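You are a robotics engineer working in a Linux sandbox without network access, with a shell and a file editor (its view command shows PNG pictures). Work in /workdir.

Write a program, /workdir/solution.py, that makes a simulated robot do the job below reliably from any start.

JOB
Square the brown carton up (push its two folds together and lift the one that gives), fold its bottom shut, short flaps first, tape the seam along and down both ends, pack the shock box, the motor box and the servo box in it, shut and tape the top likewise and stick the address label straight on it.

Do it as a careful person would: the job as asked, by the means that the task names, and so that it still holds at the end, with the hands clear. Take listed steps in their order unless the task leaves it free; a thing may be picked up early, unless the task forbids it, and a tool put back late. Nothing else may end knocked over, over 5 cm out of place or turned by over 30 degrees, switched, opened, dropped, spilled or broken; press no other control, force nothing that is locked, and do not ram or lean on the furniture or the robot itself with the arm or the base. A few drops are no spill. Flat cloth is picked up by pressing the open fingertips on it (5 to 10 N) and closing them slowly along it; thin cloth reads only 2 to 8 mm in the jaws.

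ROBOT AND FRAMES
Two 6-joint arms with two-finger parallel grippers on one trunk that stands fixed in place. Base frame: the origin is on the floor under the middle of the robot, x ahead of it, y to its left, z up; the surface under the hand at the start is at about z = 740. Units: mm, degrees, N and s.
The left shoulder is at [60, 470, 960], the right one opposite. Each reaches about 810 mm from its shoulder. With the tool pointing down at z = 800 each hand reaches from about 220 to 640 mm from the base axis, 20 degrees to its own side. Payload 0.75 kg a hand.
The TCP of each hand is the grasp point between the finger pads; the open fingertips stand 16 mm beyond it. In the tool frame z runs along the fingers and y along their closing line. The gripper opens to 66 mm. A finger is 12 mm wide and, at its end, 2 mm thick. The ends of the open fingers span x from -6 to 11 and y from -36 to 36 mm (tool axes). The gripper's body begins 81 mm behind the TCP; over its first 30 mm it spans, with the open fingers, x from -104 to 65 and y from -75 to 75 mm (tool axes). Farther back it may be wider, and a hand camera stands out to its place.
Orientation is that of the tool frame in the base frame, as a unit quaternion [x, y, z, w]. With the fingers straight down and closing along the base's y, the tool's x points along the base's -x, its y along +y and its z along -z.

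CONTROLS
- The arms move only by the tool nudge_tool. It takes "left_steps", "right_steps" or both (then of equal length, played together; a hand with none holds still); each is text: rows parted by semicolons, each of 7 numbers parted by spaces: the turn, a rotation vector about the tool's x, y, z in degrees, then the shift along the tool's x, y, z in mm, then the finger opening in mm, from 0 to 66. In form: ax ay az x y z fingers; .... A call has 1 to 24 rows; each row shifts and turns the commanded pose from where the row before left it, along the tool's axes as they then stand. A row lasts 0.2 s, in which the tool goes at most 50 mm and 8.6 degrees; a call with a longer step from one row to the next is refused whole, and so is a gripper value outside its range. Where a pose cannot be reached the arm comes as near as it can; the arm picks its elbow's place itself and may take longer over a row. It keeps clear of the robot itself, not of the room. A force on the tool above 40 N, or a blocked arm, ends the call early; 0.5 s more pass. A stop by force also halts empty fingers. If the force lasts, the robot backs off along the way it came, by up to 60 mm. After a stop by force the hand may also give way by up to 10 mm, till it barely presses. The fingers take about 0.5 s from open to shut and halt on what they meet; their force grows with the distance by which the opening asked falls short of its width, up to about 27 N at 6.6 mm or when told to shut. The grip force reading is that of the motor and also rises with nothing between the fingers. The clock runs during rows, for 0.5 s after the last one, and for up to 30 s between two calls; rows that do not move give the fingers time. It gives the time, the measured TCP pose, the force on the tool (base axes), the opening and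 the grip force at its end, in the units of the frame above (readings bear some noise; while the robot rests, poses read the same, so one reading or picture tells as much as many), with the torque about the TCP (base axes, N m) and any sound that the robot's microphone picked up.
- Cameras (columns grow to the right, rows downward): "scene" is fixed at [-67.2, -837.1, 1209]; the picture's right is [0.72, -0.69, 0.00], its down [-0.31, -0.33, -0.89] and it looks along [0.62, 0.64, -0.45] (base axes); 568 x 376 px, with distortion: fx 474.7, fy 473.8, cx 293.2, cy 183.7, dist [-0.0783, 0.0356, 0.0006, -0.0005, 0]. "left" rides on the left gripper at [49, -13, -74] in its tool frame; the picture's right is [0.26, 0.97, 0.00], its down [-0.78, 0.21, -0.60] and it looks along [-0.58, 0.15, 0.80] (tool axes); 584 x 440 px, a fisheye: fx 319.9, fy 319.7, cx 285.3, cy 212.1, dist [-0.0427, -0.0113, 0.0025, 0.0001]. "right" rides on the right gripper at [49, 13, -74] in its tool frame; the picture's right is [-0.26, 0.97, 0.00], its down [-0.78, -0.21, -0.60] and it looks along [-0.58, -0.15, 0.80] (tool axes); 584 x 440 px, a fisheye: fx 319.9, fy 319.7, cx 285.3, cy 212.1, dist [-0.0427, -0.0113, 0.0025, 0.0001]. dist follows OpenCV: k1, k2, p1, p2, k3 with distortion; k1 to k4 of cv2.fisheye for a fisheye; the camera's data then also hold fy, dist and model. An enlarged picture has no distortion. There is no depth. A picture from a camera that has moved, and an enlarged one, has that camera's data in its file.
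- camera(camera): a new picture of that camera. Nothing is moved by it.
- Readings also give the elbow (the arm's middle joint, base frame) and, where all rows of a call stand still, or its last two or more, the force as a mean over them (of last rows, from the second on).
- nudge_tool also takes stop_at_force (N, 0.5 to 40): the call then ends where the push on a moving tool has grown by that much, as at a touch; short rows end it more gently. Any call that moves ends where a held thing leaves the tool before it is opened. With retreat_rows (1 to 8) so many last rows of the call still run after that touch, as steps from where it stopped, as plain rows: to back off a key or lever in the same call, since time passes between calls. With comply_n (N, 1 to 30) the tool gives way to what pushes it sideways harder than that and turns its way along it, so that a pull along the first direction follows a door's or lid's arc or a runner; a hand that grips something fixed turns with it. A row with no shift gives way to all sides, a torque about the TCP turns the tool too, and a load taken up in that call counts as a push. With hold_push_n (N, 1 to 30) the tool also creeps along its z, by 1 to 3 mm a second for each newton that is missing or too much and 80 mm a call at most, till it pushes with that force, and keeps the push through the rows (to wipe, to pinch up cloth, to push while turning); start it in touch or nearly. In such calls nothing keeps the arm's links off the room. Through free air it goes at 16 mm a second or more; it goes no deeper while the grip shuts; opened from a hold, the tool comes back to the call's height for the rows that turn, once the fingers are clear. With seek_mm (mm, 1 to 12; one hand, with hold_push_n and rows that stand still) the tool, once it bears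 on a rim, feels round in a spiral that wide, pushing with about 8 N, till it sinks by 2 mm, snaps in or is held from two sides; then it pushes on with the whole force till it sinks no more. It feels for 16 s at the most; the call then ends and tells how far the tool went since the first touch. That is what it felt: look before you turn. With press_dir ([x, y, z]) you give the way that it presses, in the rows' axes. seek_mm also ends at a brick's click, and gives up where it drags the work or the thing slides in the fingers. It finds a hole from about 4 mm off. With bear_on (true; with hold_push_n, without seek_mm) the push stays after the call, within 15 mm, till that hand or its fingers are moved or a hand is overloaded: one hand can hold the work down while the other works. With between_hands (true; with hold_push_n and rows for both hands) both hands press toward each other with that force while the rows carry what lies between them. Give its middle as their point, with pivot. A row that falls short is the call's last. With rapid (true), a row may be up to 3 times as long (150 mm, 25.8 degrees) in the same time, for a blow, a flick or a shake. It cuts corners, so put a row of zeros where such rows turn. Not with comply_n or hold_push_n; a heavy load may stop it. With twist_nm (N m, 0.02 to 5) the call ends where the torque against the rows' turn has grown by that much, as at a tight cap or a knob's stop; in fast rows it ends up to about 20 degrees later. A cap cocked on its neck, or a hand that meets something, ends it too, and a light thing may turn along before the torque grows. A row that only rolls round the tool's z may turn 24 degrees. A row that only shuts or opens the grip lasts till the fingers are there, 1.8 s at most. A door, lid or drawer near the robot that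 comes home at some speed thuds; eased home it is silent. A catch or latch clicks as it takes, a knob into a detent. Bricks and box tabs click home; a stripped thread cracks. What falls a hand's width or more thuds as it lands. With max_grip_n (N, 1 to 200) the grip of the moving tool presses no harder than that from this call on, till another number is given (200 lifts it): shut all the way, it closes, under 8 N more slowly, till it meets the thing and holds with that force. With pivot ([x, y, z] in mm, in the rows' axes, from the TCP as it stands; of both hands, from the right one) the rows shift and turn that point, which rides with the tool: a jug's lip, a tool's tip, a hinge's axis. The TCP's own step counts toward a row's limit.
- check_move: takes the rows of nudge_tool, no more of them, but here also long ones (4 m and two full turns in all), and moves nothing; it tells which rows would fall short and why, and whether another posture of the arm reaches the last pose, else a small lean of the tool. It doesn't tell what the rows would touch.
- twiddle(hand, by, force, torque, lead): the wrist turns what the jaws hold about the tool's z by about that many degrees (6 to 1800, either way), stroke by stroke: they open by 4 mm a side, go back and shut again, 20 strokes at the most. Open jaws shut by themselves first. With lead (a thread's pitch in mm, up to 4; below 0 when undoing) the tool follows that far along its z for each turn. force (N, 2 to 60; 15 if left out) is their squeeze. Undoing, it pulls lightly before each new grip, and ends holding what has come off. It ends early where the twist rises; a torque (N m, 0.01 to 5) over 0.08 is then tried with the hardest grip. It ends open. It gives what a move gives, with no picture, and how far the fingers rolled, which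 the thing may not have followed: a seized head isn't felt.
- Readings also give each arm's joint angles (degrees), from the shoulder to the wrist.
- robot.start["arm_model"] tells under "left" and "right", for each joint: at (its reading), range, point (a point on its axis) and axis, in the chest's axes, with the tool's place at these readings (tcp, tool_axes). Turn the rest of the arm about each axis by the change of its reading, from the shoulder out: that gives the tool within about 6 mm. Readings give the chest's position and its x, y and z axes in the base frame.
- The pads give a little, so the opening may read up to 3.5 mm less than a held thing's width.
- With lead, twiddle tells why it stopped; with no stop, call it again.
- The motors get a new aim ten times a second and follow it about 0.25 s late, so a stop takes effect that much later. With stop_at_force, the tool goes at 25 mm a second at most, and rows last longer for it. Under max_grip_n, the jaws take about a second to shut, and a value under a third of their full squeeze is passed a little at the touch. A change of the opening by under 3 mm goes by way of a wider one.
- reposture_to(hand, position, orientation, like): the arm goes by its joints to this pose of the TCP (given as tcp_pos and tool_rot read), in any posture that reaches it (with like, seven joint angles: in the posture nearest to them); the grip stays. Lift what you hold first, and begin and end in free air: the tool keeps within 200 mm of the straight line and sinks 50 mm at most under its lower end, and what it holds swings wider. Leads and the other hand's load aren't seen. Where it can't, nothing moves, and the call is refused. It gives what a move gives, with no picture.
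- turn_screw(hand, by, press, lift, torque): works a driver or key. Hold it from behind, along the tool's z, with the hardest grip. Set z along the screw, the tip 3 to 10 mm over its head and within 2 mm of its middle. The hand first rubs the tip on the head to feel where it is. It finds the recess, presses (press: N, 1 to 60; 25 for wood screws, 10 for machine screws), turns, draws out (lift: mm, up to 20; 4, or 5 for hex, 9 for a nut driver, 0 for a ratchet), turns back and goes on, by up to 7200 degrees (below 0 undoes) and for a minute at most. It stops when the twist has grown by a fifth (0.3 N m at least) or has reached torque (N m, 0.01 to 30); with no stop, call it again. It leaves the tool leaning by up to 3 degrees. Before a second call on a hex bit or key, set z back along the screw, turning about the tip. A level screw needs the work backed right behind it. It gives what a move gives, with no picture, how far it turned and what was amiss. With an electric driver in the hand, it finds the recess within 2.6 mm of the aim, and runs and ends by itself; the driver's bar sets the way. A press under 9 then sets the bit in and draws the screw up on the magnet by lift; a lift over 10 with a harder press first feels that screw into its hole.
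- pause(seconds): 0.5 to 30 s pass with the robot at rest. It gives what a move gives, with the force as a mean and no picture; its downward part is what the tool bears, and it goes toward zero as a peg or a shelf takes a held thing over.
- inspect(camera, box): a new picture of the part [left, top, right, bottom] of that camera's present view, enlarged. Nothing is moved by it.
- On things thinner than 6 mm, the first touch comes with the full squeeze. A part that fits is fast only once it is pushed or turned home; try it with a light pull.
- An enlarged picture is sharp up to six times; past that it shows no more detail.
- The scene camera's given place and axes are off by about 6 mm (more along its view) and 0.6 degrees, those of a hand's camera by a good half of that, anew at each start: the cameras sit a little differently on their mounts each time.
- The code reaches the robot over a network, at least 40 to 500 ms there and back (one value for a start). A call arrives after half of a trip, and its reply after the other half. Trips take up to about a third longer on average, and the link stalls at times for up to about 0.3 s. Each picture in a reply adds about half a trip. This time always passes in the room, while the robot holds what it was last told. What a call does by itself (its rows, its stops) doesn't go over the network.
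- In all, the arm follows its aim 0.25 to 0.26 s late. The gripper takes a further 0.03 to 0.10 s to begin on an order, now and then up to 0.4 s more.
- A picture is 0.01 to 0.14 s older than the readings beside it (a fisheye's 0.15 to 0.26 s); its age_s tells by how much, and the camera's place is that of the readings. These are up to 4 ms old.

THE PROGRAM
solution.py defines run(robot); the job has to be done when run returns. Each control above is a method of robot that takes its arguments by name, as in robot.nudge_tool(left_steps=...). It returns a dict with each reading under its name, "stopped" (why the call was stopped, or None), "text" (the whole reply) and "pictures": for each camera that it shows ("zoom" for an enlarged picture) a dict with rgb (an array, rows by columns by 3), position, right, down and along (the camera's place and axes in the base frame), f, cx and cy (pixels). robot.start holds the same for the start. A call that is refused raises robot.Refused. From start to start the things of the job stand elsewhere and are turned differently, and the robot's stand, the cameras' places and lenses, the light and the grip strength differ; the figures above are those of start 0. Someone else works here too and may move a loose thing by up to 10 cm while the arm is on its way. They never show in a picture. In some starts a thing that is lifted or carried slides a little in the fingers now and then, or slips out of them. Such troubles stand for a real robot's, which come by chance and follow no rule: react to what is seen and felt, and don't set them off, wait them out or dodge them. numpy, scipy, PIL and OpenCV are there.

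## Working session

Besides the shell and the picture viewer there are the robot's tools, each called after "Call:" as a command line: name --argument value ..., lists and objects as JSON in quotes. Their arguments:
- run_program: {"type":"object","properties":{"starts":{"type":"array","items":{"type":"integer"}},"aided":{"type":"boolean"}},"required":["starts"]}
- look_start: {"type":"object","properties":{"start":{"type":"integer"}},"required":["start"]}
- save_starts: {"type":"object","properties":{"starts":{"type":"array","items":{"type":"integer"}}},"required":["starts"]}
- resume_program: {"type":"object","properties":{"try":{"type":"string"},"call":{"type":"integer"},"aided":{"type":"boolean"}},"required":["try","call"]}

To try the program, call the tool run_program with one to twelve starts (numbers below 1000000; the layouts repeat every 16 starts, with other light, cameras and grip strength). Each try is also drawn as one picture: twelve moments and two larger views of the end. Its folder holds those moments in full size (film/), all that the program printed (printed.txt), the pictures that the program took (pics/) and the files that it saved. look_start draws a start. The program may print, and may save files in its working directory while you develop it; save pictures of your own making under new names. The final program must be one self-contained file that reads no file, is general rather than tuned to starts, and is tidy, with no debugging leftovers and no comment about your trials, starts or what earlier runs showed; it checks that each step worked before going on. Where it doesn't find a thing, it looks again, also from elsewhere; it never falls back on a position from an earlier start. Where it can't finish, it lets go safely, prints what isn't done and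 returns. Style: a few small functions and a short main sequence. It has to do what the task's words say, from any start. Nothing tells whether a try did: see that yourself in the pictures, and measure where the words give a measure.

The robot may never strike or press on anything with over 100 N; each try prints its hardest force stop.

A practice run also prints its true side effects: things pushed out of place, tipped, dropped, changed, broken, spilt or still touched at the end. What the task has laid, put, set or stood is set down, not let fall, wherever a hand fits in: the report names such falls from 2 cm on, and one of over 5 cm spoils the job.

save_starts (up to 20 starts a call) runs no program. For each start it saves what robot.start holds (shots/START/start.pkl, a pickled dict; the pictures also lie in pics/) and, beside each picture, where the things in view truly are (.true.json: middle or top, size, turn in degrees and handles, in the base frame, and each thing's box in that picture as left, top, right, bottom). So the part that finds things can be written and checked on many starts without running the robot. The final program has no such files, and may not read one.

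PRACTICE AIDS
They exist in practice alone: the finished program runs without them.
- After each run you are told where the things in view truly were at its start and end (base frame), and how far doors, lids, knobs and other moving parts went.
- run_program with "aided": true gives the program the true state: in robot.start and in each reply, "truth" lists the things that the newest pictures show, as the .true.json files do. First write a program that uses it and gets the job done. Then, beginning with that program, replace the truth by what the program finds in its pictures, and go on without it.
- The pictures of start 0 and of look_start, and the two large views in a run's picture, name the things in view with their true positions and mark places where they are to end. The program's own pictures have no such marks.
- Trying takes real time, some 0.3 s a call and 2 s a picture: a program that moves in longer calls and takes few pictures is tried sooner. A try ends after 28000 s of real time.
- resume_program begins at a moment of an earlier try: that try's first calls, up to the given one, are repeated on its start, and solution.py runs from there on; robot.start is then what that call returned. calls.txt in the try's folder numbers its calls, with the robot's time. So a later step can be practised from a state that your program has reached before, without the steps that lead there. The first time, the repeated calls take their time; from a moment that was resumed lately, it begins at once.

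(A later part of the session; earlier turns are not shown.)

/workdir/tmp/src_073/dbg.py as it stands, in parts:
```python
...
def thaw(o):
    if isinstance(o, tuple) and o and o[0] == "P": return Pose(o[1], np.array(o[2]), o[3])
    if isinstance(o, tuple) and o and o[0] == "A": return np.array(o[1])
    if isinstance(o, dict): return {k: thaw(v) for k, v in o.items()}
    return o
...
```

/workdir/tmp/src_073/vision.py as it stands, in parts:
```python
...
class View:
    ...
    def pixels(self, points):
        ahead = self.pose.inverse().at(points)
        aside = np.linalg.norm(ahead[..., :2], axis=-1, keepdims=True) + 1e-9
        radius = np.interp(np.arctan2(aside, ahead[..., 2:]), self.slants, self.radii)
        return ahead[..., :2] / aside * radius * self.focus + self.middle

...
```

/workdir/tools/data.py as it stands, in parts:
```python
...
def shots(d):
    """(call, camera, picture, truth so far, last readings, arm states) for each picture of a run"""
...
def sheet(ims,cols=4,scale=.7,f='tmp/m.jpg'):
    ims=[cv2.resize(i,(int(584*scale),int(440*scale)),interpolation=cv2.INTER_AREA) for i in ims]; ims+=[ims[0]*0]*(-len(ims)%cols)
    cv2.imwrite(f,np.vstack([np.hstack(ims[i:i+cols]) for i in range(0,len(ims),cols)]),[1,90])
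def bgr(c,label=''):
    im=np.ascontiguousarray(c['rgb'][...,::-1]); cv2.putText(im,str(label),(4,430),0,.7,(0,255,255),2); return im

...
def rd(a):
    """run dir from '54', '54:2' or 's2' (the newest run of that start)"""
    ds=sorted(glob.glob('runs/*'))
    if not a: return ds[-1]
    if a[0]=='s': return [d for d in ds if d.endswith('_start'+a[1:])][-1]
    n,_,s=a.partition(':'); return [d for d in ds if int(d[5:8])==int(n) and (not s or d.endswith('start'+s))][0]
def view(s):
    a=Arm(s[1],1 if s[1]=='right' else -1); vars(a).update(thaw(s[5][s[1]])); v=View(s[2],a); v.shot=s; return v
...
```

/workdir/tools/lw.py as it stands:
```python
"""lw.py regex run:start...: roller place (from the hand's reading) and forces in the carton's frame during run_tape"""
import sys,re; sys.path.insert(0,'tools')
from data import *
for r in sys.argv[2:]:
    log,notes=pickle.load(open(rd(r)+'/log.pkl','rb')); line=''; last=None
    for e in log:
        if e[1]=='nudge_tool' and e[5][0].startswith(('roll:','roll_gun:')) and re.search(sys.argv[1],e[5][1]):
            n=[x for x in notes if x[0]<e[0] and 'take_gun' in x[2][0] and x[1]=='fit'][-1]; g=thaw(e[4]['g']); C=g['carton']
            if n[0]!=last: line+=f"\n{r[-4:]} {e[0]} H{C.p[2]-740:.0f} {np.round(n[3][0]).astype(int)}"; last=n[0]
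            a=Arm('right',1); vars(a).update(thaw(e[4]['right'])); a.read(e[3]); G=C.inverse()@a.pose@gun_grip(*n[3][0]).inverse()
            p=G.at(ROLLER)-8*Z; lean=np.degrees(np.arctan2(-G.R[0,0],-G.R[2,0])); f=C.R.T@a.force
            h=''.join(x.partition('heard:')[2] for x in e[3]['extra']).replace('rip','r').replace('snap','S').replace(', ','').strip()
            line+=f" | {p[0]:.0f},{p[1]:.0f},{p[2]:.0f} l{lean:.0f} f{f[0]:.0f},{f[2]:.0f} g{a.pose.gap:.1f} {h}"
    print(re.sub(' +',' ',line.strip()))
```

```bash
cd /workdir; python3 tools/lw.py 'tape_left_end' 73:4802 73:4804 73:4808 73:4803 73:4805 73:4806 73:4807| sed 's/ g[0-9.]*//g' | cut -d'|' -f1,4-; echo;  python3 tools/lw.py 'tape_' 73:4812 73:4814 | sed 's/ g[0-9.]*//g'|head -4;  grep -n -B3 -A22 'steep = ' tmp/src_066/job.py | cut -c1-170
```

```text
4802 156 H171 [50 15 -2] | 108,2,-29 l67 f8,-2 r | 104,2,-44 l67 f7,-2 | 101,1,-45 l46 f11,-4 | 106,0,-45 l39 f10,-0 | 110,-1,-43 l31 f10,0 | 115,-4,-40 l23 f12,5 
4802 224 H171 [52 12 2] | 109,1,-29 l66 f9,-2 rr | 108,1,-46 l66 f9,-2 | 103,1,-45 l46 f10,-2 | 107,0,-44 l38 f11,0 | 112,0,-43 l31 f13,3 | 117,-2,-41 l23 f13,5 
4802 292 H171 [51 14 2] | 109,1,-29 l66 f9,-3 rr | 109,1,-45 l66 f10,-0 | 103,0,-45 l46 f12,-2 | 107,-0,-44 l39 f12,-0 | 112,-0,-43 l31 f13,1 | 117,-2,-41 l23 f12,4 
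4802 360 H171 [50 12 0] | 106,2,-29 l62 f6,-1 r | 101,2,-46 l62 f8,-1 | 99,1,-44 l46 f12,-3 S
4802 664 H101 [51 10 0] | 110,3,-31 l67 f8,-1 rrSr | 109,5,-48 l67 f4,-1 r | 104,1,-46 l46 f12,-3 S
4804 190 H171 [35 10 -4] | 105,4,-28 l67 f7,-1 rr | 102,3,-44 l67 f8,-1 | 98,2,-42 l47 f11,-3 | 102,2,-42 l39 f11,-1 | 106,1,-41 l31 f11,0 | 109,-1,-40 l24 f10,4 
4804 258 H171 [39 9 -4] | 108,3,-28 l67 f8,-2 rrr | 107,2,-42 l67 f8,-1 | 100,3,-44 l47 f11,-3 S
4808 154 H171 [49 12 -6] | 107,2,-29 l67 f8,-1 rr | 105,2,-44 l67 f9,-1 | 99,3,-47 l46 f11,-4 S
4808 415 H101 [52 11 -1] | 111,-1,-32 l66 f9,-2 rrr | 111,-2,-48 l66 f8,-1 Sr | 106,-1,-52 l45 f13,-7 rS
4803 258 H171 [49 12 -4] | 109,-1,-28 l67 f7,-1 rrr | 106,1,-44 l67 f9,-2 | 101,1,-47 l46 f9,-5 S
4803 490 H101 [50 12 -3] | 113,-2,-30 l66 f8,-2 rrr | 113,-1,-46 l67 f9,-1 Sr | 108,-0,-50 l45 f11,-7 rrS
4805 158 H171 [43 11 -3] | 107,-0,-27 l67 f7,-0 rrr | 105,0,-42 l67 f6,-2 | 98,-2,-43 l46 f10,-3 S
4806 155 H171 [35 10 -1] | 103,-0,-28 l67 f7,-2 rrr | 96,0,-45 l67 f7,-2 | 92,-0,-45 l47 f11,-4 S
4806 478 H101 [35 10 -2] | 104,-3,-29 l68 f7,-2 rr | 98,-2,-45 l68 f8,-1 | 95,-2,-48 l47 f9,-5 S
4807 178 H171 [38 14 3] | 107,-1,-25 l67 f6,-0 rrr | 105,-2,-43 l67 f8,-1 | 99,-1,-43 l47 f11,-4 S
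4807 500 H101 [41 12 -1] | 111,1,-33 l67 f9,-1 rrSr | 111,0,-49 l67 f7,-1 r | 105,0,-48 l46 f12,-4 S

4812 142 H171 [46 1 -9] | -149,0,45 l-11 f-4,-1 | -125,-2,-54 l-11 f-5,-2 | -102,2,-35 l-13 f-9,-9 r | -100,-2,5 l-13 f-7,-4 rrr | -93,-2,31 l-14 f1,-8 | -93,-0,29 l-15 f-3,-1 | -78,5,9 l-16 f-2,2 r | 4,3,8 l-16 f-3,1 
4812 183 H171 [36 9 -5] | -147,1,46 l-11 f-4,-1 | -127,-2,-54 l-10 f-5,-4 | -101,2,-35 l-13 f-7,-8 r | -98,1,1 l-13 f-8,-8 rr | -92,-1,32 l-15 f-0,-7 | -90,2,28 l-15 f-4,-1 | -74,3,15 l-18 f-4,4 rr | 9,1,14 l-17 f-3,4 rrr | 66,0,14 l8 f-3,4 rr | 94,1,12 l41 f-5,4 rr | 103,3,11 l45 f-5,3 | 131,5,2 l59 f-6,-6 | 129,5,-3 l66 f1,-2 | 90,2,-20 l70 f5,-1 | 126,6,-12 l67 f-3,-3 | 91,1,-20 l70 f3,-1 | 128,5,-18 l66 f1,-3 | 90,2,-20 l70 f4,-2 | 78,4,-35 l70 f0,-1
4814 144 H171 [37 14 3] | -146,3,47 l-11 f-3,-1 | -126,-0,-52 l-10 f-4,-3 | -100,4,-33 l-12 f-6,-8 | -98,2,1 l-13 f-7,-8 rr | -92,2,32 l-15 f-2,-7 | -89,4,28 l-15 f-3,-2 | -71,2,19 l-18 f-4,6 rr | 9,3,15 l-17 f-2,3 rr | 71,3,16 l7 f-3,3 rr | 99,3,13 l40 f-3,2 r | 107,5,12 l45 f-6,2 r | 132,6,3 l59 f-7,-5 | 131,4,-0 l66 f1,-1 | 107,2,-25 l67 f8,-1 rr | 100,6,-31 l68 f-5,-3 r
4814 209 H171 [49 14 -2] | -148,4,43 l-11 f-6,-1 | -125,3,-56 l-10 f-6,-3 | -101,6,-36 l-12 f-8,-8 | -98,4,0 l-13 f-8,-7 r | -211,7,30 l-11 f6,-8 rS | -123,6,-55 l-11 f-6,-4 | -99,10,-36 l-12 f-8,-8 | -94,8,1 l-13 f-8,-8 r | -210,5,30 l-11 f6,-7 S | -124,-3,-56 l-11 f-6,-4 | -99,1,-37 l-12 f-10,-9 | -94,-1,-0 l-13 f-9,-8 r | -207,4,31 l-11 f6,-9 S
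472-    bench.free = bench.arms
473-    bench.move({left: [left.goal + Z * 22, aside[0]]}, 10)
474-    bench.move({left: aside[1]}, 8, push={left: -16 * Z})
475:    steep = next((lean for lean in (65, 61, 57) if right.stretch(rolling(bench, grip, (134, 10, lean))[0]) < 592), 53)
476-    roll(6, 2, 6, (50, 10, 5), (100, 10, 45))
477-    roll(4, 0, 3, (129, 10, steep - 5))
478-    for up in (-9, -16):
479-        roll(4, 0, 0, (132, up + 9, steep), (132, up, steep))
480-        roll(3, -8, 0, *[(118, up, steep)] * 6, (118, -44, steep))
481-        if (right.pose.at(right.point) - right.goal.at(right.point))[2] < 15:    # else the roller sits on the edge
482-            break
483-    require("rip" in bench.sounds, "the tape does not take on the left end")
484-    require("rip" not in bench.sounds.split("snap")[-1]
485-            or any("snap" in roll(5, -6, 0, (118, -46, lean)) for lean in (43, 36, 29, 22)), "the tape is not cut")
486-    roll(6, 0, 0, (150, -30, 24))
487-    roll(20, 0, 0, (150, 45, 12), (0, 60, 0), (-180, 80, -10))
488-
489-
490-def put_gun_back(bench):
491-    arm = bench.right
492-    path = raising_gun(bench, bench.gun_home, 45)[::-1]
493-    bench.travel({arm: path}, 25, 6, {arm: GUN_WEIGHT * Z})
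494-    bench.move({arm: path[1:]}, 10)
495-    bench.grip(arm, 55)
496-    bench.move({arm: arm.goal + Z * 200})
497-    bench.places["tape gun"], bench.gun_home = bench.gun_home, None
```

```bash
cd /workdir; cat tools/lid.py; ONLY='locate' python3 tools/v.py 73:4802 t 100 400 | cut -c1-150; ONLY='locate' python3 tools/v.py 73:4804 t 130 290 | cut -c1-150
```

```text
"""lid.py run:start:call ...: the lid seen from above (rectified from the two hands' views)"""
import sys; sys.path.insert(0,'tools')
from data import *
ims=[]
for a in sys.argv[1:]:
    r,s,c=a.split(':'); c=int(c); d=rd(r+':'+s); log,notes=pickle.load(open(d+'/log.pkl','rb')); S=shots(d)
    o=[n for n in notes if n[0]==c and n[1]=='fit'][-1][3]; ss=[x for x in S if 0<=c-x[0]<2 and x[1] in('left','right')]
    C=placed(*o[0][:3],thaw(ss[0][5]['g'])['carton'].p[2]); row=[]
    for x in ss:
        v=view(x); G=np.stack(np.meshgrid(np.arange(120,-120,-.75),np.arange(-60,60,.75),[6]),-1)[:,:,0]
        row.append(np.uint8(v.sample(v.rgb,C.at(G)))[...,::-1])
    im=np.ascontiguousarray(np.hstack(row)); cv2.putText(im,a,(2,12),0,.45,(0,255,255),1); ims.append(im)
ims+=[ims[0]*0]*(len(ims)%2); cv2.imwrite('tmp/t.jpg',np.vstack([np.hstack(ims[i:i+2]) for i in range(0,len(ims),2)]))
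runs/073_start4802 Trouble: the tape is not cut
Trouble: the tape is not cut
Trouble: the tape is not cut
Trouble: the left hand does not hold the shock box
Trouble: stopped in row 7 (left hand): the force on the tool passed its limit at 40 N (the readings are from after the stop); the commanded pose is no
108 fit locate:700 fold_long_fl:956 [ 383.2 -243.2 107.2 -2. 90. 41.8 90. -25.2] q0.68 true [ 379. -248.] 106 @108
116 fit locate:700 fold_long_fl:959 [ 367. -233.5 120.8 1.2 90. 59.1 90. 57. ] q0.82 true [ 363. -234.] 119 @116
125 fit locate:700 hold_seam:945 [ 369.1 -234. 121. 1.3 90. 90. 90. 90. ] q0.74 true [ 363. -245.] 120 @125
185 fit locate:700 [ 365.1 -236.7 119.2 0.1 90. 90. 90. 90. ] q0.60 true [ 359. -241.] 118 @185
193 fit locate:700 hold_seam:945 [ 365.6 -232.7 119.6 0.7 90. 90. 90. 90. ] q0.74 true [ 359. -241.] 118 @193
253 fit locate:700 [ 360.8 -234.3 117.7 0.1 90. 76.7 90. 90. ] q0.63 true [ 355. -239.] 117 @253
261 fit locate:700 hold_seam:945 [ 361.4 -230.8 118.1 0.8 90. 90. 90. 90. ] q0.73 true [ 355. -239.] 117 @261
321 fit locate:700 [ 356.4 -233.9 115.9 0.2 90. 90. 90. 90. ] q0.62 true [ 350. -238.] 115 @321
329 fit locate:700 hold_seam:945 [ 356.5 -227.8 116.2 0.9 90. 90. 90. 90. ] q0.74 true [ 350. -238.] 115 @329
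381 fit locate:700 tape_seam:1149 [ 356. -233.4 115.8 0.2 90. 90. 90. 90. ] q0.64 true [ 350. -238.] 115 @381
393 fit locate:700 count_quarte:1179 [ 348. -242.1 118.9 -1.5 90. 90. 90. 90. ] q0.67 true [ 414. -207.] 119 @393
runs/073_start4804 Trouble: the tape gun has slipped in the fingers
Trouble: the tape is not cut
Trouble: the carton does not stand as it should
Trouble: the carton does not stand as it should
Trouble: the right hand does not hold the shock box
Trouble: the tape gun has slipped in the fingers
Trouble: a hand cannot reach its place
Trouble: stopped in row 11 (right hand): the force on the tool passed its limit at 55 N (the readings are from after the stop); the commanded pose is 
Trouble: a hand cannot reach its place
FAILED tape the top
159 fit locate:700 [ 367.4 -227.3 120.5 0.1 90. 90. 90. 90.2] q0.77 true [ 364. -227.] 120 @159
219 fit locate:700 [ 365.8 -230.2 119.8 -0.4 90. 67.7 90. 92. ] q0.68 true [ 364. -227.] 120 @219
227 fit locate:700 hold_seam:945 [ 367. -227.3 120.3 0. 90. 90. 90. 90.1] q0.76 true [ 363. -227.] 120 @227
279 fit locate:700 tape_seam:1149 [ 365.9 -230.4 119.9 -0.3 90. 64.5 90. 90.7] q0.64 true [ 363. -227.] 120 @279
```

```bash
cd /workdir; cat > tools/crop.py <<'E'
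"""crop.py run:start:call[:cam] ...: enlarged crop round the carton"""
import sys; sys.path.insert(0,'tools')
from data import *
ims=[]
for a in sys.argv[1:]:
    r,s,c,*cam=a.split(':'); c=int(c); S=shots(rd(r+':'+s))
    x=[x for x in S if x[0]<=c and x[1][0] in (cam[0] if cam else 'lr')][-1]; v=view(x); C=thaw(x[5]['g'])['carton']
    u,w=v.pixels(C.p-Z*20).astype(int); K=int(os.environ.get('K',125)); im=cv2.getRectSubPix(np.ascontiguousarray(v.rgb[...,::-1]),(int(2*K*1.2),2*K),(float(u),float(w)))
    im=cv2.resize(im,(480,400),interpolation=cv2.INTER_CUBIC); cv2.putText(im,a,(2,16),0,.55,(0,255,255),1); ims.append(im)
n=int(os.environ.get('N',3)); ims+=[ims[0]*0]*(-len(ims)%n); cv2.imwrite('tmp/t.jpg',np.vstack([np.hstack(ims[i:i+n]) for i in range(0,len(ims),n)]))
E
python3 tools/crop.py 73:4802:185:l 73:4804:219:l 73:4808:175:l 73:4812:141:l 73:4812:182:l 73:4814:143:l
```

```text
(no output)
```

View /workdir/tmp/t.jpg

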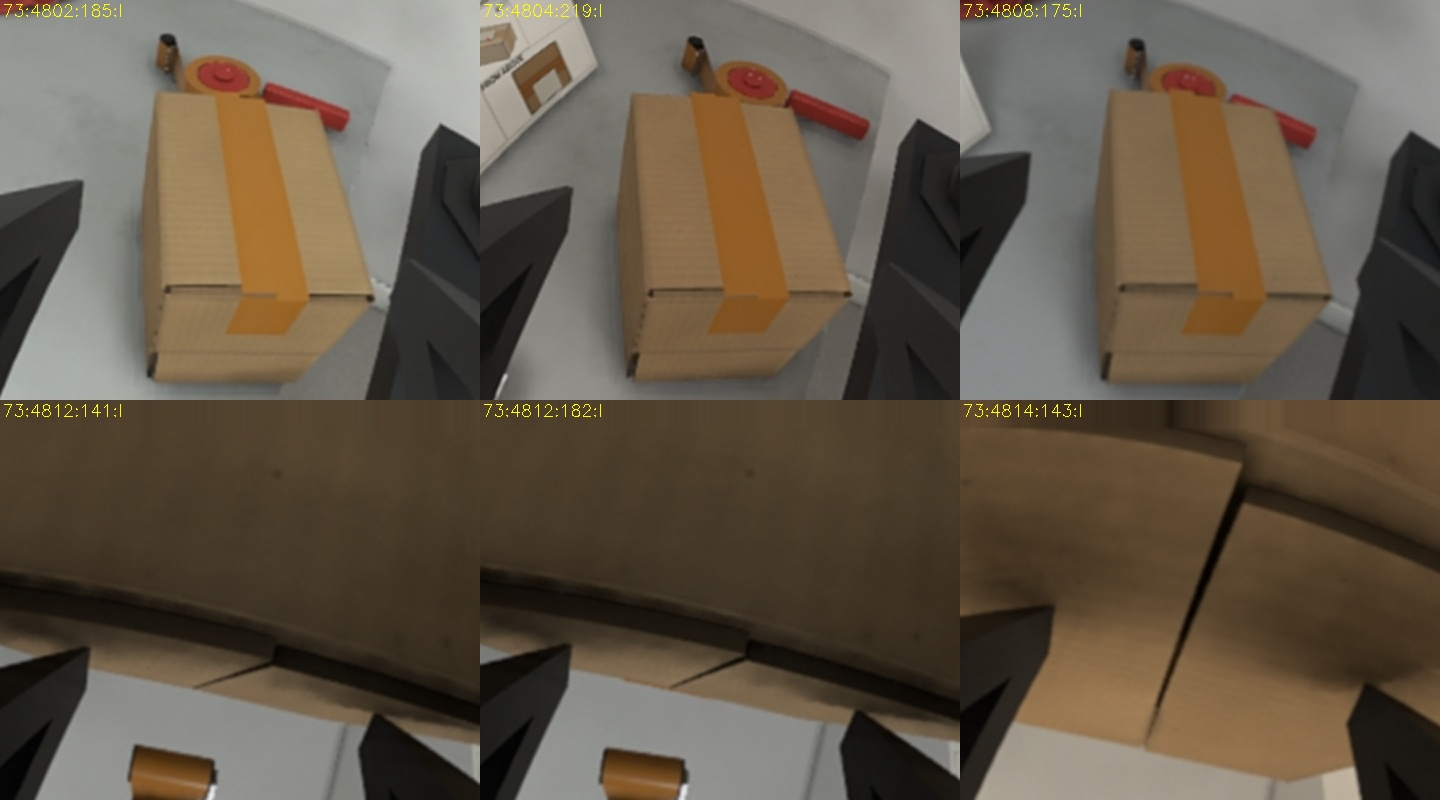

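```bash
cd /workdir; python3 tools/v.py 73:4812 m 189 204 | cut -c1-170; echo; python3 tools/v.py 73:4814 m 150 166 | cut -c1-170; echo;  python3 tools/v.py 73:4808 m 147 160 | cut -c1-170; ONLY='locate|take_gun' python3 tools/v.py 73:4812 t 100 400 | cut -c1-150|tail -n +6; ONLY='locate|take_gun' python3 tools/v.py 73:4814 t 100 400 | cut -c1-150|tail -n +6
```

```text
189 514s roll_gun:1024 tape_lid:1083 L[ 345 -225 922] e[4.4 3.4 2.7] a1 g62.3 f[ 1 -3 24] R[ 460 -406 1094] e[-1.1 -1.2 2.3] a2 g21.8 f[ 5 -2 4]
190 518s roll_gun:1024 tape_lid:1085 L[ 345 -225 922] e[4.2 3.4 2.7] a1 g62.3 f[ 2 -4 24] R[ 426 -332 1095] e[-2.5 2.5 1.4] a2 g21.8 f[ 4 -2 4]
191 522s tape_lid:1089 L[ 426 -172 942] e[ 2.6 1.8 -4.1] a1 g65.7 f[-6 8 2]
192 523s tape_lid:1090 L[ 426 -172 920] e[ 1.4 -0. 3. ] a4 g65.7 f[ 3 -5 20]
193 529s roll_gun:1024 tape_lid:1091 L[ 426 -172 920] e[0.8 0.7 2. ] a6 g65.7 f[ 4 -5 24] R[ 367 -212 1112] e[-1.6 2.8 4.7] a2 g21.8 f[ 1 -3 4]
194 534s roll_gun:1024 tape_lid:1091 L[ 426 -172 920] e[0.7 0.9 1.9] a6 g65.7 f[ 4 -4 24] R[ 310 -96 1088] e[-2.5 2.5 1.1] a2 g21.9 f[ 0 -6 4]
195 536s roll_gun:1024 tape_lid:1091 L[ 426 -172 920] e[0.7 0.9 1.9] a6 g65.7 f[ 3 -3 24] R[ 302 -78 1080] e[-3.9 3.1 0.2] a1 g21.9 f[-1 -6 3]
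196 541s roll_gun:1024 tape_left_en:1098 L[ 426 -172 920] e[0.5 1. 2. ] a6 g65.7 f[ 3 -5 24] R[ 274 -20 1048] e[-1.4 -0.9 -6.2] a1 g21.8 f[ 0 -7 -6]
197 544s roll_gun:1024 tape_left_en:1100 L[ 426 -172 920] e[0.6 1.1 2. ] a6 g65.7 f[ 3 -3 24] R[ 269 -8 1019] e[-1.4 -1.3 -1. ] a2 g21.8 f[ 0 1 -2]
198 548s roll_gun:1024 tape_left_en:1101 L[ 426 -172 920] e[3.2 3.1 2.1] a6 g65.7 f[ 3 -5 24] R[278 -20 991] e[ 13.8 -15. 0.9] a6 g21.8 f[-3 4 -1]
199 552s roll_gun:1024 tape_left_en:1100 L[ 426 -172 920] e[3. 3.1 2.2] a5 g65.7 f[-5 5 24] R[ 269 -8 1012] e[-0.7 -3.6 -3.3] a2 g21.8 f[ 0 -4 -3]
200 556s roll_gun:1024 tape_left_en:1101 L[ 426 -172 920] e[2.8 3.3 2.2] a6 g65.7 f[-1 0 23] R[278 -20 991] e[ 14.4 -13.9 0.3] a6 g21.8 f[-1 2 -1]
201 559s roll_gun:1024 tape_left_en:1100 L[ 426 -172 920] e[2.5 3. 2.4] a5 g65.7 f[ 5 -4 25] R[ 269 -8 1005] e[-1.3 -2.2 -1.7] a2 g21.8 f[ 0 1 -3]
202 563s roll_gun:1024 tape_left_en:1101 L[ 426 -172 920] e[2.7 3.3 2.1] a6 g65.7 f[-1 0 24] R[278 -20 991] e[ 13.5 -15. 0.2] a6 g21.8 f[-2 3 -2]
203 566s roll_gun:1024 tape_left_en:1106 L[ 426 -172 920] e[4.5 4.1 2.1] a6 g65.7 f[ 1 -2 24] R[283 -30 975] e[ 13.1 -15.6 -0.9] a6 g21.8 f[-2 -1 -1]
204 570s roll_gun:1024 withdraw_gun:1117 L[ 426 -172 920] e[4.4 4.1 2.1] a6 g65.7 f[-2 3 24] R[ 307 -87 1064] e[-0.5 0.3 -2.6] a0 g21.8 f[ 1 8 -3]

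150 350s roll_gun:1024 tape_lid:1083 L[ 346 -186 922] e[1.8 5.2 3.6] a1 g62.0 f[-1 3 21] R[ 458 -356 1088] e[0.7 2.6 6.3] a2 g21.6 f[ 5 -2 6]
151 354s roll_gun:1024 tape_lid:1085 L[ 346 -186 922] e[2.1 4.9 3.6] a1 g62.0 f[ 1 -1 26] R[ 419 -285 1090] e[-1.4 3.7 2.9] a2 g21.6 f[4 0 3]
152 357s tape_lid:1089 L[ 417 -121 942] e[ 0.3 3.4 -4.4] a0 g66.2 f[-4 4 1]
153 358s tape_lid:1090 L[ 417 -121 920] e[-2.3 1.9 4. ] a3 g66.2 f[ 4 -5 24]
154 364s roll_gun:1024 tape_lid:1091 L[ 417 -121 920] e[-7.7 -0. 2.8] a4 g66.2 f[-2 2 26] R[ 351 -172 1106] e[-2.8 6.1 6.4] a3 g21.6 f[ 0 -4 3]
155 369s roll_gun:1024 tape_lid:1091 L[ 417 -121 920] e[-7.9 0. 2.9] a4 g66.2 f[-2 1 25] R[ 287 -63 1083] e[-1.8 5.6 3.4] a1 g21.6 f[-1 -4 2]
156 370s roll_gun:1024 tape_lid:1091 L[ 417 -121 920] e[-8. 0. 2.9] a4 g66.2 f[-1 2 25] R[ 277 -46 1076] e[-2.7 6.2 2.3] a1 g21.6 f[ 1 -6 2]
157 375s roll_gun:1024 tape_left_en:1098 L[ 417 -121 920] e[-8. 0. 3.] a4 g66.2 f[ 1 -1 27] R[ 246 9 1045] e[ 0.7 1.2 -4.8] a1 g21.6 f[ 0 -8 -5]
158 377s roll_gun:1024 tape_left_en:1100 L[ 417 -121 920] e[-8.1 0.1 3. ] a4 g66.2 f[ 0 -1 26] R[ 240 20 1016] e[0.6 2. 3.1] a1 g21.6 f[ 0 1 -1]
159 382s roll_gun:1024 tape_left_en:1101 L[ 417 -121 920] e[-6.4 2.3 3. ] a5 g66.2 f[ 1 -1 27] R[250 9 988] e[ 6.1 -3.6 2.9] a3 g22.3 f[-4 7 -1]
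160 383s roll_gun:1024 tape_left_en:1106 L[ 417 -121 920] e[-6.9 2.8 -1.4] a5 g66.2 f[-2 2 1] R[252 6 972] e[ 8. -7.3 11.7] a3 g22.6 f[ 0 -6 -3]
162 388s roll_gun:1024 withdraw_gun:1117 L[ 410 -118 919] e[-5.6 3.4 -1.6] a2 g66.2 f[ 1 -3 16] R[ 283 -54 1078] e[-1.2 3.6 10.8] a1 g22.2 f[ 0 8 -3]
163 393s roll_gun:1024 withdraw_gun:1118 L[ 410 -118 919] e[-5.9 3.4 -1.7] a2 g66.2 f[ 2 -1 17] R[ 492 -412 1165] e[1.1 2. 7.3] a2 g21.7 f[-4 1 -6]
164 394s roll_gun:1024 withdraw_gun:1118 L[ 410 -118 919] e[-5.9 3.4 -1.7] a2 g66.2 f[ 0 -1 18] R[ 502 -428 1166] e[1.6 2.4 7.5] a1 g21.7 f[-5 1 -7]
165 395s put_gun_back:1128 R[ 502 -428 1166] e[1.7 2.8 8.5] a1 g21.7 f[-4 1 -7]
166 400s travel:291 put_gun_back:1129 R[ 497 -492 1098] e[3.4 2.4 8.8] a2 g21.4 f[-5 1 -7]

147 357s roll_gun:1024 tape_lid:1083 L[ 342 -189 922] e[4.6 5.7 0.9] a1 g61.8 f[ 1 -2 24] R[ 462 -355 1091] e[ 0.7 -0.1 2.2] a2 g21.8 f[ 5 -1 5]
148 360s roll_gun:1024 tape_lid:1085 L[ 342 -189 922] e[4.5 5.7 0.9] a1 g61.8 f[ 1 -3 24] R[ 422 -284 1093] e[-2.3 2.5 2.5] a2 g21.8 f[ 5 -1 7]
149 364s tape_lid:1089 L[ 407 -126 942] e[ 1.4 0.9 -5.8] a0 g66.1 f[ 3 -4 0]
150 365s tape_lid:1090 L[ 407 -126 920] e[-2.4 0.9 1.5] a4 g66.1 f[ 1 -2 22]
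151 370s roll_gun:1024 tape_lid:1091 L[ 407 -126 920] e[-3.4 2.7 0.9] a5 g66.1 f[-2 1 24] R[ 352 -172 1109] e[-0.5 3.2 7.3] a2 g21.7 f[-1 -4 7]
152 376s roll_gun:1024 tape_lid:1091 L[ 407 -126 920] e[-3.5 2.7 1. ] a5 g66.1 f[-2 1 23] R[ 285 -63 1086] e[-2.3 2.5 -0.2] a2 g22.3 f[ 0 -6 3]
153 377s roll_gun:1024 tape_lid:1091 L[ 407 -126 920] e[-3.5 2.7 0.9] a5 g66.1 f[-1 1 23] R[ 275 -46 1078] e[-3.3 2.2 -1.6] a2 g22.1 f[ 0 -7 1]
154 382s roll_gun:1024 tape_left_en:1098 L[ 407 -126 920] e[-3.5 2.7 1. ] a5 g66.1 f[ 2 -3 26] R[ 243 10 1046] e[-1.4 -0.8 -7.6] a1 g21.7 f[ 0 -10 -6]
155 384s roll_gun:1024 tape_left_en:1100 L[ 407 -126 920] e[-3.5 2.8 1. ] a5 g66.1 f[ 3 -2 26] R[ 236 21 1018] e[-1. -1.1 -3.9] a2 g21.7 f[ 0 -6 -4]
156 389s roll_gun:1024 tape_left_en:1101 L[ 407 -126 920] e[-4.1 2.7 0.7] a5 g66.1 f[ 4 -4 27] R[247 9 990] e[ 4.7 -5.7 -0.6] a2 g22.9 f[-3 8 -1]
157 391s roll_gun:1024 tape_left_en:1106 L[ 407 -126 920] e[-4.2 2.9 0.6] a5 g66.1 f[ 3 -5 27] R[248 7 974] e[ 3.4 -5. 1.5] a2 g23.2 f[-4 8 -1]
158 394s roll_gun:1024 tape_left_en:1109 L[ 407 -126 920] e[-4.4 3. 0.6] a5 g66.1 f[ 3 -3 26] R[ 273 -35 1021] e[ 5.9 -7.3 -2.8] a3 g23.2 f[ 0 12 -4]
159 397s roll_gun:1024 withdraw_gun:1117 L[ 407 -126 920] e[-5. 3.2 0.9] a5 g66.1 f[-3 5 23] R[ 281 -54 1062] e[-0.4 0.9 -3.5] a0 g23.1 f[ 1 9 -2]
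160 402s roll_gun:1024 withdraw_gun:1118 L[ 407 -126 920] e[-4.9 3.1 0.9] a5 g66.1 f[-2 3 23] R[ 488 -393 1167] e[-1.9 -0.1 -3.7] a1 g21.7 f[-5 0 -8]
107 fit locate:700 fold_long_fl:956 [ 382.1 -285.9 110.9 -2. 90. 41.3 90. -23.7] q0.57 true [ 376. -289.] 110 @107
115 fit locate:700 fold_long_fl:959 [ 368.8 -272.6 116.8 -1.5 90. 41.6 90. 61.3] q0.78 true [ 365. -277.] 115 @115
124 fit locate:700 hold_seam:945 [ 374.7 -271.3 115.8 2.1 90. 90. 90. 90. ] q0.86 true [ 366. -282.] 115 @124
138 fit take_gun:1055 tape_seam:1143 [ 47. 4.9 -10.3] q0.39
141 fit take_gun:1055 tape_seam:1143 [46.1 0.9 -8.8] q0.42
165 fit locate:700 [ 375.4 -269.9 115.9 1.9 90. 90. 90. 90. ] q0.84 true [ 366. -282.] 115 @165
179 fit take_gun:1055 tape_seam:1143 [39. 5.7 -5.4] q0.45
182 fit take_gun:1055 tape_seam:1143 [36.2 8.6 -4.5] q0.45
225 fit locate:700 [ 445.8 -265.5 145.9 1.3 90. 51. 90. 90.4] q0.49 true [ 435. -274.] 148 @225
229 fit locate:700 [ 444.3 -270.9 148.6 1. 90. 29.2 90. 79.6] q0.49 true [ 435. -274.] 148 @229
229 FAIL locate:705 ('the carton does not stand as it should',)
239 fit locate:700 [ 445.5 -264.8 146. 1.1 90. 91.1 90. 89.8] q0.48 true [ 435. -274.] 148 @239
243 fit locate:700 [ 444.5 -270.8 148.9 1. 90. 27.8 90. 79.8] q0.48 true [ 435. -274.] 148 @243
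243 FAIL locate:705 ('the carton does not stand as it should',)
109 fit locate:700 fold_long_fl:956 [ 385.2 -238.4 106.1 -1. 90. 41.8 90. -28.8] q0.69 true [ 381. -234.] 106 @109
117 fit locate:700 fold_long_fl:959 [ 372.1 -232.6 119.2 1.7 90. 44.2 90. 57.6] q0.80 true [ 368. -224.] 119 @117
126 fit locate:700 hold_seam:945 [ 373.6 -222.3 120.3 1.8 90. 90. 90. 90. ] q0.85 true [ 364. -225.] 119 @126
140 fit take_gun:1055 tape_seam:1143 [39.4 6.7 1.3] q0.42
143 fit take_gun:1055 tape_seam:1143 [37.2 14.4 3. ] q0.63
183 fit locate:700 [ 399.1 -234. 128.5 -0.2 90. 90. 90. 72.7] q0.64 true [ 393. -231.] 129 @183
191 fit locate:700 hold_seam:945 [ 398.6 -228.2 129. 1.9 90. 90. 90. 96.8] q0.64 true [ 393. -231.] 129 @191
205 fit take_gun:1055 tape_seam:1143 [49.5 5.9 -2.6] q0.46
208 fit take_gun:1055 tape_seam:1143 [48.6 14. -1.6] q0.56
237 fit locate:700 [ 398.7 -228. 129. 2.1 90. 90. 90. 96.8] q0.65 true [ 393. -230.] 129 @237
251 fit take_gun:1055 tape_seam:1143 [37.6 6.2 -0.7] q0.47
254 fit take_gun:1055 tape_seam:1143 [35.4 13.9 1.8] q0.56
283 fit locate:700 [ 398.2 -227.8 129. 1.9 90. 90. 90. 96.8] q0.63 true [ 393. -230.] 129 @283
297 fit take_gun:1055 tape_seam:1143 [38.1 6.7 -1.3] q0.48
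300 fit take_gun:1055 tape_seam:1143 [36. 14.5 1.1] q0.58
```

```bash
cd /workdir; ls runs/073_start4812/film runs/073_start4814/film; grep -E '^ *(19[5-9]|20[0-4])\b' runs/073_start4812/calls.txt | cut -c1-80; grep -E '^ *(15[7-9]|16[0-2])\b' runs/073_start4814/calls.txt | cut -c1-80
```

```text
runs/073_start4812/film:
00_0s.png
01_30s.png
02_60s.png
03_101s.png
04_127s.png
05_166s.png
06_212s.png
07_264s.png
08_338s.png
09_446s.png
10_559s.png
11_674s.png

runs/073_start4814/film:
00_0s.png
01_35s.png
02_69s.png
03_104s.png
04_141s.png
05_197s.png
06_256s.png
07_364s.png
08_452s.png
09_624s.png
10_734s.png
11_832s.png
195 536.1 s nudge_tool
196 540.8 s nudge_tool
197 543.5 s nudge_tool
198 548.5 s nudge_tool
199 551.5 s nudge_tool
200 555.9 s nudge_tool
201 558.7 s nudge_tool
202 562.7 s nudge_tool
203 565.6 s nudge_tool
204 570.3 s nudge_tool
157 374.7 s nudge_tool
158 377.1 s nudge_tool
159 381.7 s nudge_tool
160 383.2 s nudge_tool
161 383.3 s inspect
162 387.7 s nudge_tool
```

```bash
cd /workdir; python3 - <<'E'
import cv2,glob,numpy as np
a=[cv2.imread(f) for f in ('runs/073_start4812/film/10_559s.png','runs/073_start4814/film/07_364s.png')]
z=sorted(glob.glob('runs/073_start4814/pics/*zoom*.png')); print(z,a[0].shape)
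a.append(cv2.imread(z[0])); a.append(cv2.imread('runs/073_start4814/film/09_624s.png'))
a=[cv2.resize(i,(760,520),interpolation=cv2.INTER_CUBIC) for i in a]
cv2.imwrite('tmp/t.jpg',np.vstack([np.hstack(a[:2]),np.hstack(a[2:])]))
E
```

```text
['runs/073_start4814/pics/198_zoom.png', 'runs/073_start4814/pics/381_zoom.png'] (400, 640, 3)
```

View /workdir/tmp/t.jpg

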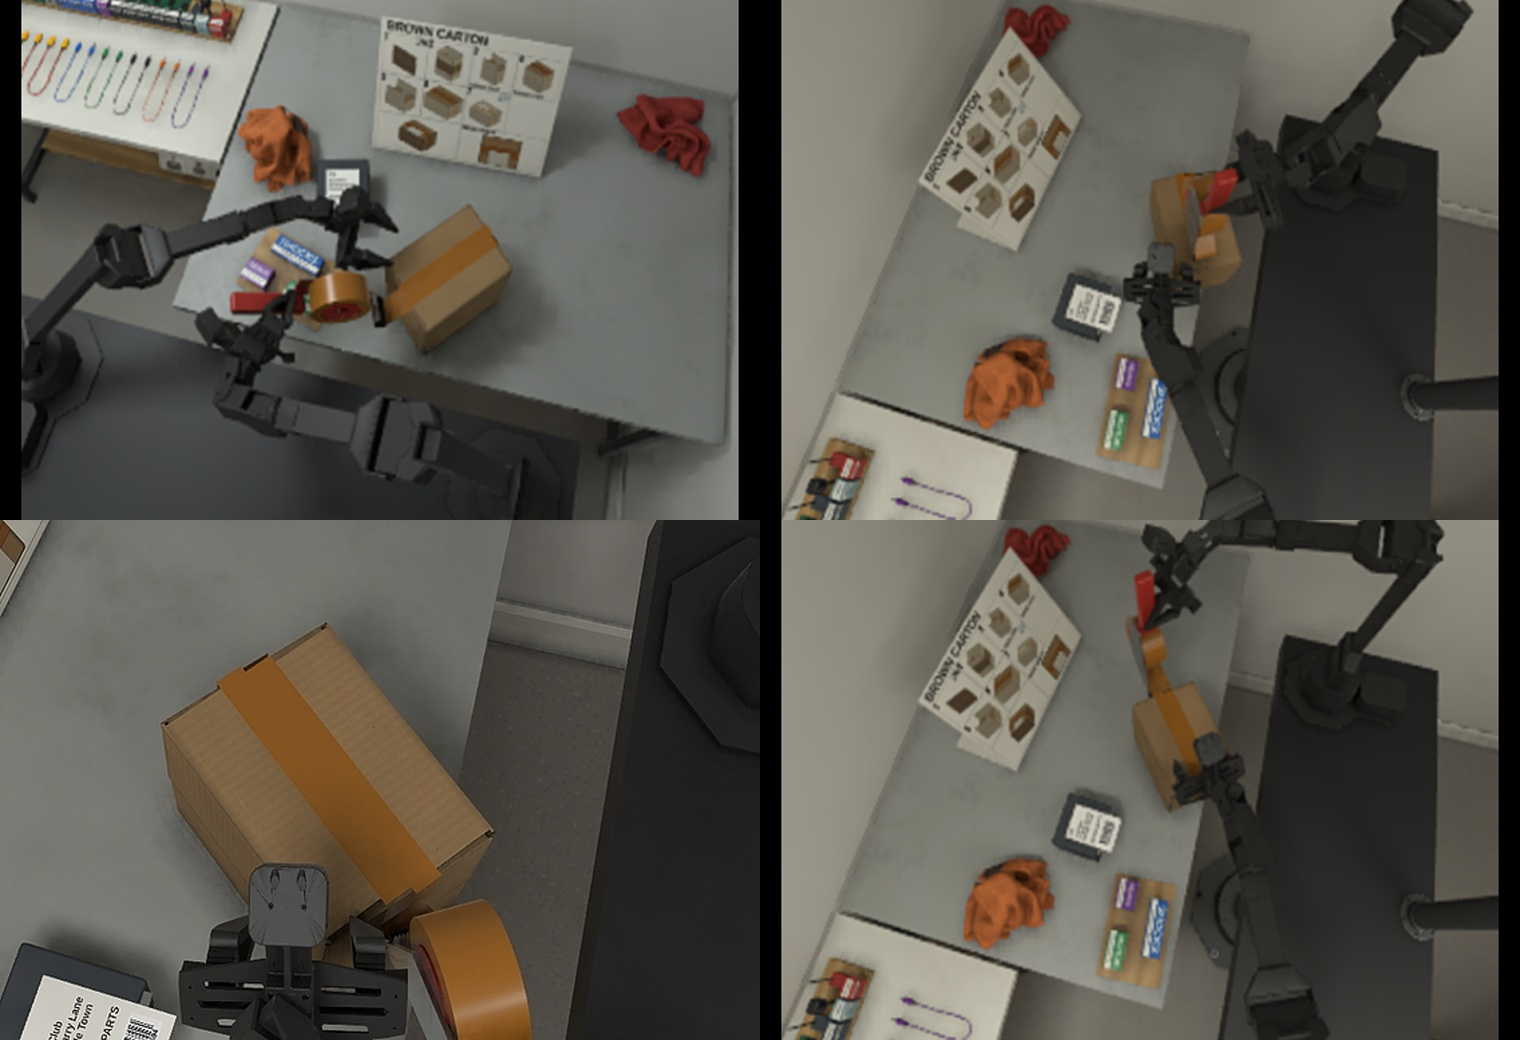

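```bash
cd /workdir; python3 tools/lw.py 'tape_right' 73:4803 73:4808 73:4805| sed 's/ g[0-9.]*//g'; for s in 4803 4804 4807; do ONLY='hold_seam|take_gun' python3 tools/v.py 73:$s t 100 700 | cut -c1-130| grep -E '^[0-9]+ fit'; echo; done; python3 tools/v.py 73:4804 m 128 147 | cut -c1-150;python3 tools/v.py 73:4804 m 567 584 | cut -c1-150; python3 tools/v.py 73:4807 m 445 460 | cut -c1-150
```

```text
4803 151 H171 [48 12 -6] | -147,-0,44 l-11 f-5,-1 | -124,-3,-56 l-10 f-6,-3 | -98,1,-36 l-13 f-8,-8 | -96,0,1 l-13 f-7,-8 r | -208,2,30 l-11 f5,-6 rS | -121,1,-55 l-11 f-4,-3 | -90,4,-35 l-13 f-7,-9 | -87,4,2 l-14 f-6,-8 r | -210,1,28 l-11 f5,-7 rS | -121,-6,-55 l-11 f-5,-3 | -93,-3,-35 l-13 f-7,-8 | -90,-2,1 l-13 f-7,-9 r | -210,3,29 l-11 f5,-7 S
4803 198 H171 [50 12 -3] | -149,-1,45 l-11 f-4,-1 | -125,-3,-54 l-10 f-5,-3 | -103,1,-37 l-12 f-7,-8 | -101,1,1 l-13 f-7,-8 r | -210,0,29 l-11 f4,-8 rS | -122,0,-54 l-10 f-4,-2 | -99,5,-35 l-12 f-9,-8 | -96,5,3 l-13 f-7,-8 r | -211,0,30 l-11 f6,-8 rS | -122,-8,-54 l-11 f-5,-3 | -100,-2,-34 l-12 f-9,-8 | -96,-3,1 l-13 f-8,-9 r | -210,1,30 l-11 f5,-7 S
4803 245 H171 [49 12 -4] | -148,-1,46 l-11 f-4,-0 | -125,-2,-55 l-10 f-4,-4 | -103,3,-35 l-12 f-7,-8 | -101,1,1 l-12 f-8,-8 rr
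4803 477 H101 [50 12 -3] | -144,-3,42 l-11 f-6,-1 | -123,-6,-58 l-10 f-5,-4 | -101,-1,-38 l-12 f-8,-9 rSr | -101,-1,-1 l-12 f-7,-8 rr
4808 141 H171 [49 12 -6] | -149,-0,43 l-11 f-5,0 | -126,-2,-58 l-10 f-5,-4 | -104,3,-38 l-12 f-7,-9 r | -101,2,-1 l-13 f-7,-8 rr
4808 402 H101 [52 11 -1] | -146,-3,40 l-11 f-4,-2 | -121,-6,-60 l-11 f-5,-4 | -101,-1,-41 l-12 f-7,-9 rSr | -101,-0,-5 l-12 f-7,-9 rr
4805 145 H171 [43 11 -3] | -146,-1,44 l-11 f-4,-2 | -120,-4,-54 l-11 f-3,-3 | -94,-1,-34 l-13 f-5,-8 | -92,-2,3 l-14 f-6,-8 rr
133 fit locate:700 hold_seam:945 [ 377.9 -287.6 116.4 1. 90. 90. 90. 90. ] q0.84 true [ 375. -284.] 117 @133
147 fit take_gun:1055 tape_seam:1143 [49.3 5.6 -6.8] q0.45
150 fit take_gun:1055 tape_seam:1143 [48.3 11.9 -6. ] q0.51
194 fit take_gun:1055 tape_seam:1143 [51. 6.4 -4.6] q0.45
197 fit take_gun:1055 tape_seam:1143 [49.8 12.5 -2.9] q0.50
241 fit take_gun:1055 tape_seam:1143 [50.9 6.5 -6.2] q0.50
244 fit take_gun:1055 tape_seam:1143 [49.1 12.3 -4.1] q0.48
459 fit locate:700 hold_seam:945 [ 375.3 -278.8 116. -3.4 90. 90. 90. 90. ] q0.80 true [ 375. -274.] 117 @459
473 fit take_gun:1055 tape_seam:1143 [51.3 6.1 -3.5] q0.45
476 fit take_gun:1055 tape_seam:1143 [50.4 12.4 -2.5] q0.47

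125 fit locate:700 hold_seam:945 [ 367.7 -227.7 120.5 -0.1 90. 90. 90. 90.2] q0.78 true [ 364. -227.] 120 @125
139 fit take_gun:1055 tape_seam:1143 [29.9 6.2 19.4] q0.63
173 fit take_gun:1055 tape_seam:1143 [36.3 2.4 -2.2] q0.45
176 fit take_gun:1055 tape_seam:1143 [35.5 10.3 -4.5] q0.64
227 fit locate:700 hold_seam:945 [ 367. -227.3 120.3 0. 90. 90. 90. 90.1] q0.76 true [ 363. -227.] 120 @227
241 fit take_gun:1055 tape_seam:1143 [39.9 2.1 -2.7] q0.39
244 fit take_gun:1055 tape_seam:1143 [38.9 8.7 -3.9] q0.65
563 fit locate:700 hold_seam:945 [ 366.9 -228.7 119.5 -2.7 90. 90. 90. 90. ] q0.88 true [ 364. -226.] 119 @563
577 fit take_gun:1055 tape_seam:1143 [ 52.8 -58.4 29. ] q0.58

147 fit locate:700 hold_seam:945 [ 367.5 -238.7 119.5 0.7 90. 90. 90. 76.9] q0.85 true [ 369. -238.] 120 @147
161 fit take_gun:1055 tape_seam:1143 [40.9 9.8 -1.8] q0.47
164 fit take_gun:1055 tape_seam:1143 [37.7 13.7 2.8] q0.65
441 fit locate:700 hold_seam:945 [ 374.3 -237.3 118.2 -3.4 90. 90. 90. 90. ] q0.82 true [ 377. -232.] 119 @441
455 fit take_gun:1055 tape_seam:1143 [40.4 4.1 10.7] q0.47
483 fit take_gun:1055 tape_seam:1143 [43.5 6.4 -4. ] q0.53
486 fit take_gun:1055 tape_seam:1143 [41.3 12.3 -1.4] q0.61

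129 302s travel:291 take_gun:1043 R[ 340 -587 902] e[1.5 0.8 0.2] a1 g54.9 f[ 0 -1 2]
130 305s take_gun:1044 R[ 340 -587 752] e[1.8 0.7 0.2] a1 g54.9 f[ 2 -1 2]
131 307s take_gun:1045 R[ 340 -587 752] e[ 0.5 0.2 -2.3] a1 g21.7 f[ 2 -1 2]
132 311s take_gun:1047 R[ 384 -587 864] e[-4.5 1.4 -4.4] a1 g21.7 f[ 0 0 -7]
133 312s take_gun:1048 R[ 384 -587 864] e[-4.3 1.1 -3.8] a1 g21.8 f[-1 -1 -8]
134 315s take_gun:1049 R[ 340 -587 1002] e[-2.3 -0.5 -3.2] a1 g21.8 f[ 2 1 -7]
135 320s travel:291 take_gun:1054 R[ 427 -516 1063] e[-1. -2.1 1.1] a1 g21.8 f[-4 1 -7]
136 326s travel:291 take_gun:1054 R[ 479 -440 1124] e[-0.5 -0.4 -2.3] a0 g21.8 f[-2 0 -5]
137 328s travel:291 take_gun:1054 R[ 492 -410 1150] e[ 0.6 -0.5 -2.8] a1 g21.8 f[-3 0 -6]
140 330s put_gun_back:1128 R[ 492 -410 1150] e[ 0.7 -0.5 -2.5] a1 g21.8 f[-2 0 -6]
141 336s travel:291 put_gun_back:1129 R[ 450 -487 1086] e[ 0.7 -1.1 -2.2] a1 g21.8 f[ 5 -1 -3]
142 341s travel:291 put_gun_back:1129 R[ 375 -565 1023] e[-0.5 -2.2 1. ] a1 g21.8 f[ 4 -2 -3]
143 343s travel:291 put_gun_back:1129 R[ 340 -587 1002] e[-0.8 -1.7 1.8] a1 g21.8 f[ 3 -1 -3]
144 349s put_gun_back:1130 R[ 352 -585 808] e[ 0.4 -0.7 0. ] a1 g21.6 f[0 0 2]
145 351s put_gun_back:1130 R[ 340 -587 752] e[10.9 -4.3 19.2] a2 g21.8 f[-2 1 2]
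147 352s check_reply:280 L[ 340 -187 922] e[3.4 3.5 1.5] a1 g61.9 f[ 0 2 13]
567 1455s travel:291 take_gun:1043 R[ 347 -586 902] e[-1.1 0.4 2.1] a0 g55.0 f[ 1 -1 3]
568 1458s take_gun:1044 R[ 347 -586 752] e[1.7 0.2 1.5] a1 g55.0 f[1 0 3]
569 1461s take_gun:1045 R[ 347 -586 752] e[ 0.7 -0.7 0. ] a1 g22.1 f[-2 0 6]
570 1466s take_gun:1047 R[ 391 -581 864] e[-4.2 -1.8 -3. ] a1 g22.1 f[-1 0 -7]
571 1467s take_gun:1048 R[ 391 -581 864] e[-3.4 -1.5 -2.2] a1 g21.8 f[ 0 -1 -8]
572 1470s take_gun:1049 R[ 347 -586 1002] e[-0.9 -0.7 -0.1] a0 g22.0 f[ 1 0 -8]
573 1476s travel:291 take_gun:1054 R[ 421 -509 1032] e[-2.1 -1.4 0.7] a0 g21.7 f[-1 0 -7]
574 1481s travel:291 take_gun:1054 R[ 467 -441 1061] e[-0.4 -1.3 -0. ] a1 g21.8 f[ 5 -2 -2]
575 1485s travel:291 take_gun:1054 R[ 485 -414 1076] e[-1.1 -1.1 -0.4] a1 g21.8 f[ 4 -1 -3]
578 1488s put_gun_back:1128 R[ 485 -414 1076] e[-1.3 -0.7 -0.3] a0 g21.8 f[ 3 -2 -3]
579 1494s travel:291 put_gun_back:1129 R[ 444 -475 1047] e[-2.8 -0.8 0.4] a1 g21.8 f[-1 0 -8]
580 1499s travel:291 put_gun_back:1129 R[ 383 -550 1017] e[-0.5 -0.1 4.8] a1 g0.2 f[2 0 0]
581 1500s travel:291 put_gun_back:1129 R[ 340 -587 1002] e[42. 36.3 19.4] a44 g0.2 f[0 1 0]
583 1502s check_reply:280 L[ 341 -183 852] e[ 3.7 7.7 -1.8] a1 g61.8 f[ 2 -8 9]
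584 1504s let_go:728 R[ 382 -550 1021] e[-0.1 -0.6 -0.1] a0 g12.0 f[ 1 0 -1]
445 1299s travel:291 take_gun:1043 R[ 403 -579 902] e[0.9 1.7 1.8] a1 g54.6 f[ 1 -1 3]
446 1302s take_gun:1044 R[ 403 -579 752] e[3.4 2.3 0.8] a1 g54.6 f[1 0 2]
447 1306s take_gun:1045 R[ 403 -579 752] e[ 1.2 1.4 -1.4] a0 g22.0 f[0 0 2]
448 1311s take_gun:1047 R[ 447 -577 864] e[-2.7 1.7 -4.3] a1 g24.1 f[ 0 0 -6]
449 1313s take_gun:1048 R[ 447 -577 864] e[-1.6 2.3 -3.5] a1 g22.8 f[-1 0 -6]
450 1316s take_gun:1049 R[ 403 -579 1002] e[-1.1 -1.4 -3. ] a1 g21.7 f[ 0 0 -8]
451 1322s travel:291 take_gun:1054 R[ 451 -506 1031] e[ 2.1 -0.2 -1.6] a1 g21.7 f[ 6 -2 -2]
452 1329s travel:291 take_gun:1054 R[ 478 -448 1060] e[ 0.6 0. -1.6] a0 g21.7 f[ 6 -2 -2]
453 1333s travel:291 take_gun:1054 R[ 489 -425 1076] e[ 0.9 1.1 -1.5] a0 g21.7 f[ 7 -1 -3]
456 1337s put_gun_back:1128 R[ 489 -425 1076] e[ 0.4 1.6 -1.5] a0 g21.7 f[ 6 -2 -3]
457 1343s travel:291 put_gun_back:1129 R[ 467 -470 1048] e[ 0.3 1.9 -1. ] a1 g21.7 f[-4 2 -8]
458 1349s travel:291 put_gun_back:1129 R[ 432 -537 1019] e[-0.5 0.4 -1.7] a1 g21.7 f[-5 1 -7]
459 1353s travel:291 put_gun_back:1129 R[ 399 -580 1002] e[1.3 1.8 0. ] a0 g21.7 f[-5 2 -6]
460 1359s put_gun_back:1130 R[ 412 -579 808] e[2.3 1.9 1. ] a0 g21.8 f[-1 1 2]
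```

```bash
cd /workdir; cat > tools/pic.py <<'E'
"""pic.py run:start:call[:cam] ...: the pictures themselves"""
import sys; sys.path.insert(0,'tools')
from data import *
ims=[]
for a in sys.argv[1:]:
    r,s,c,*cam=a.split(':'); x=[x for x in shots(rd(r+':'+s)) if x[0]<=int(c) and x[1][0] in (cam[0] if cam else 'lrz')][-1]; ims.append(bgr(x[2],a))
sheet(ims,int(os.environ.get('N',3)),float(os.environ.get('K',.8)),'tmp/t.jpg')
E
python3 tools/pic.py 73:4804:139 73:4804:577 73:4807:455 73:4804:173 73:4804:582 73:4804:598
```

```text
(no output)
```

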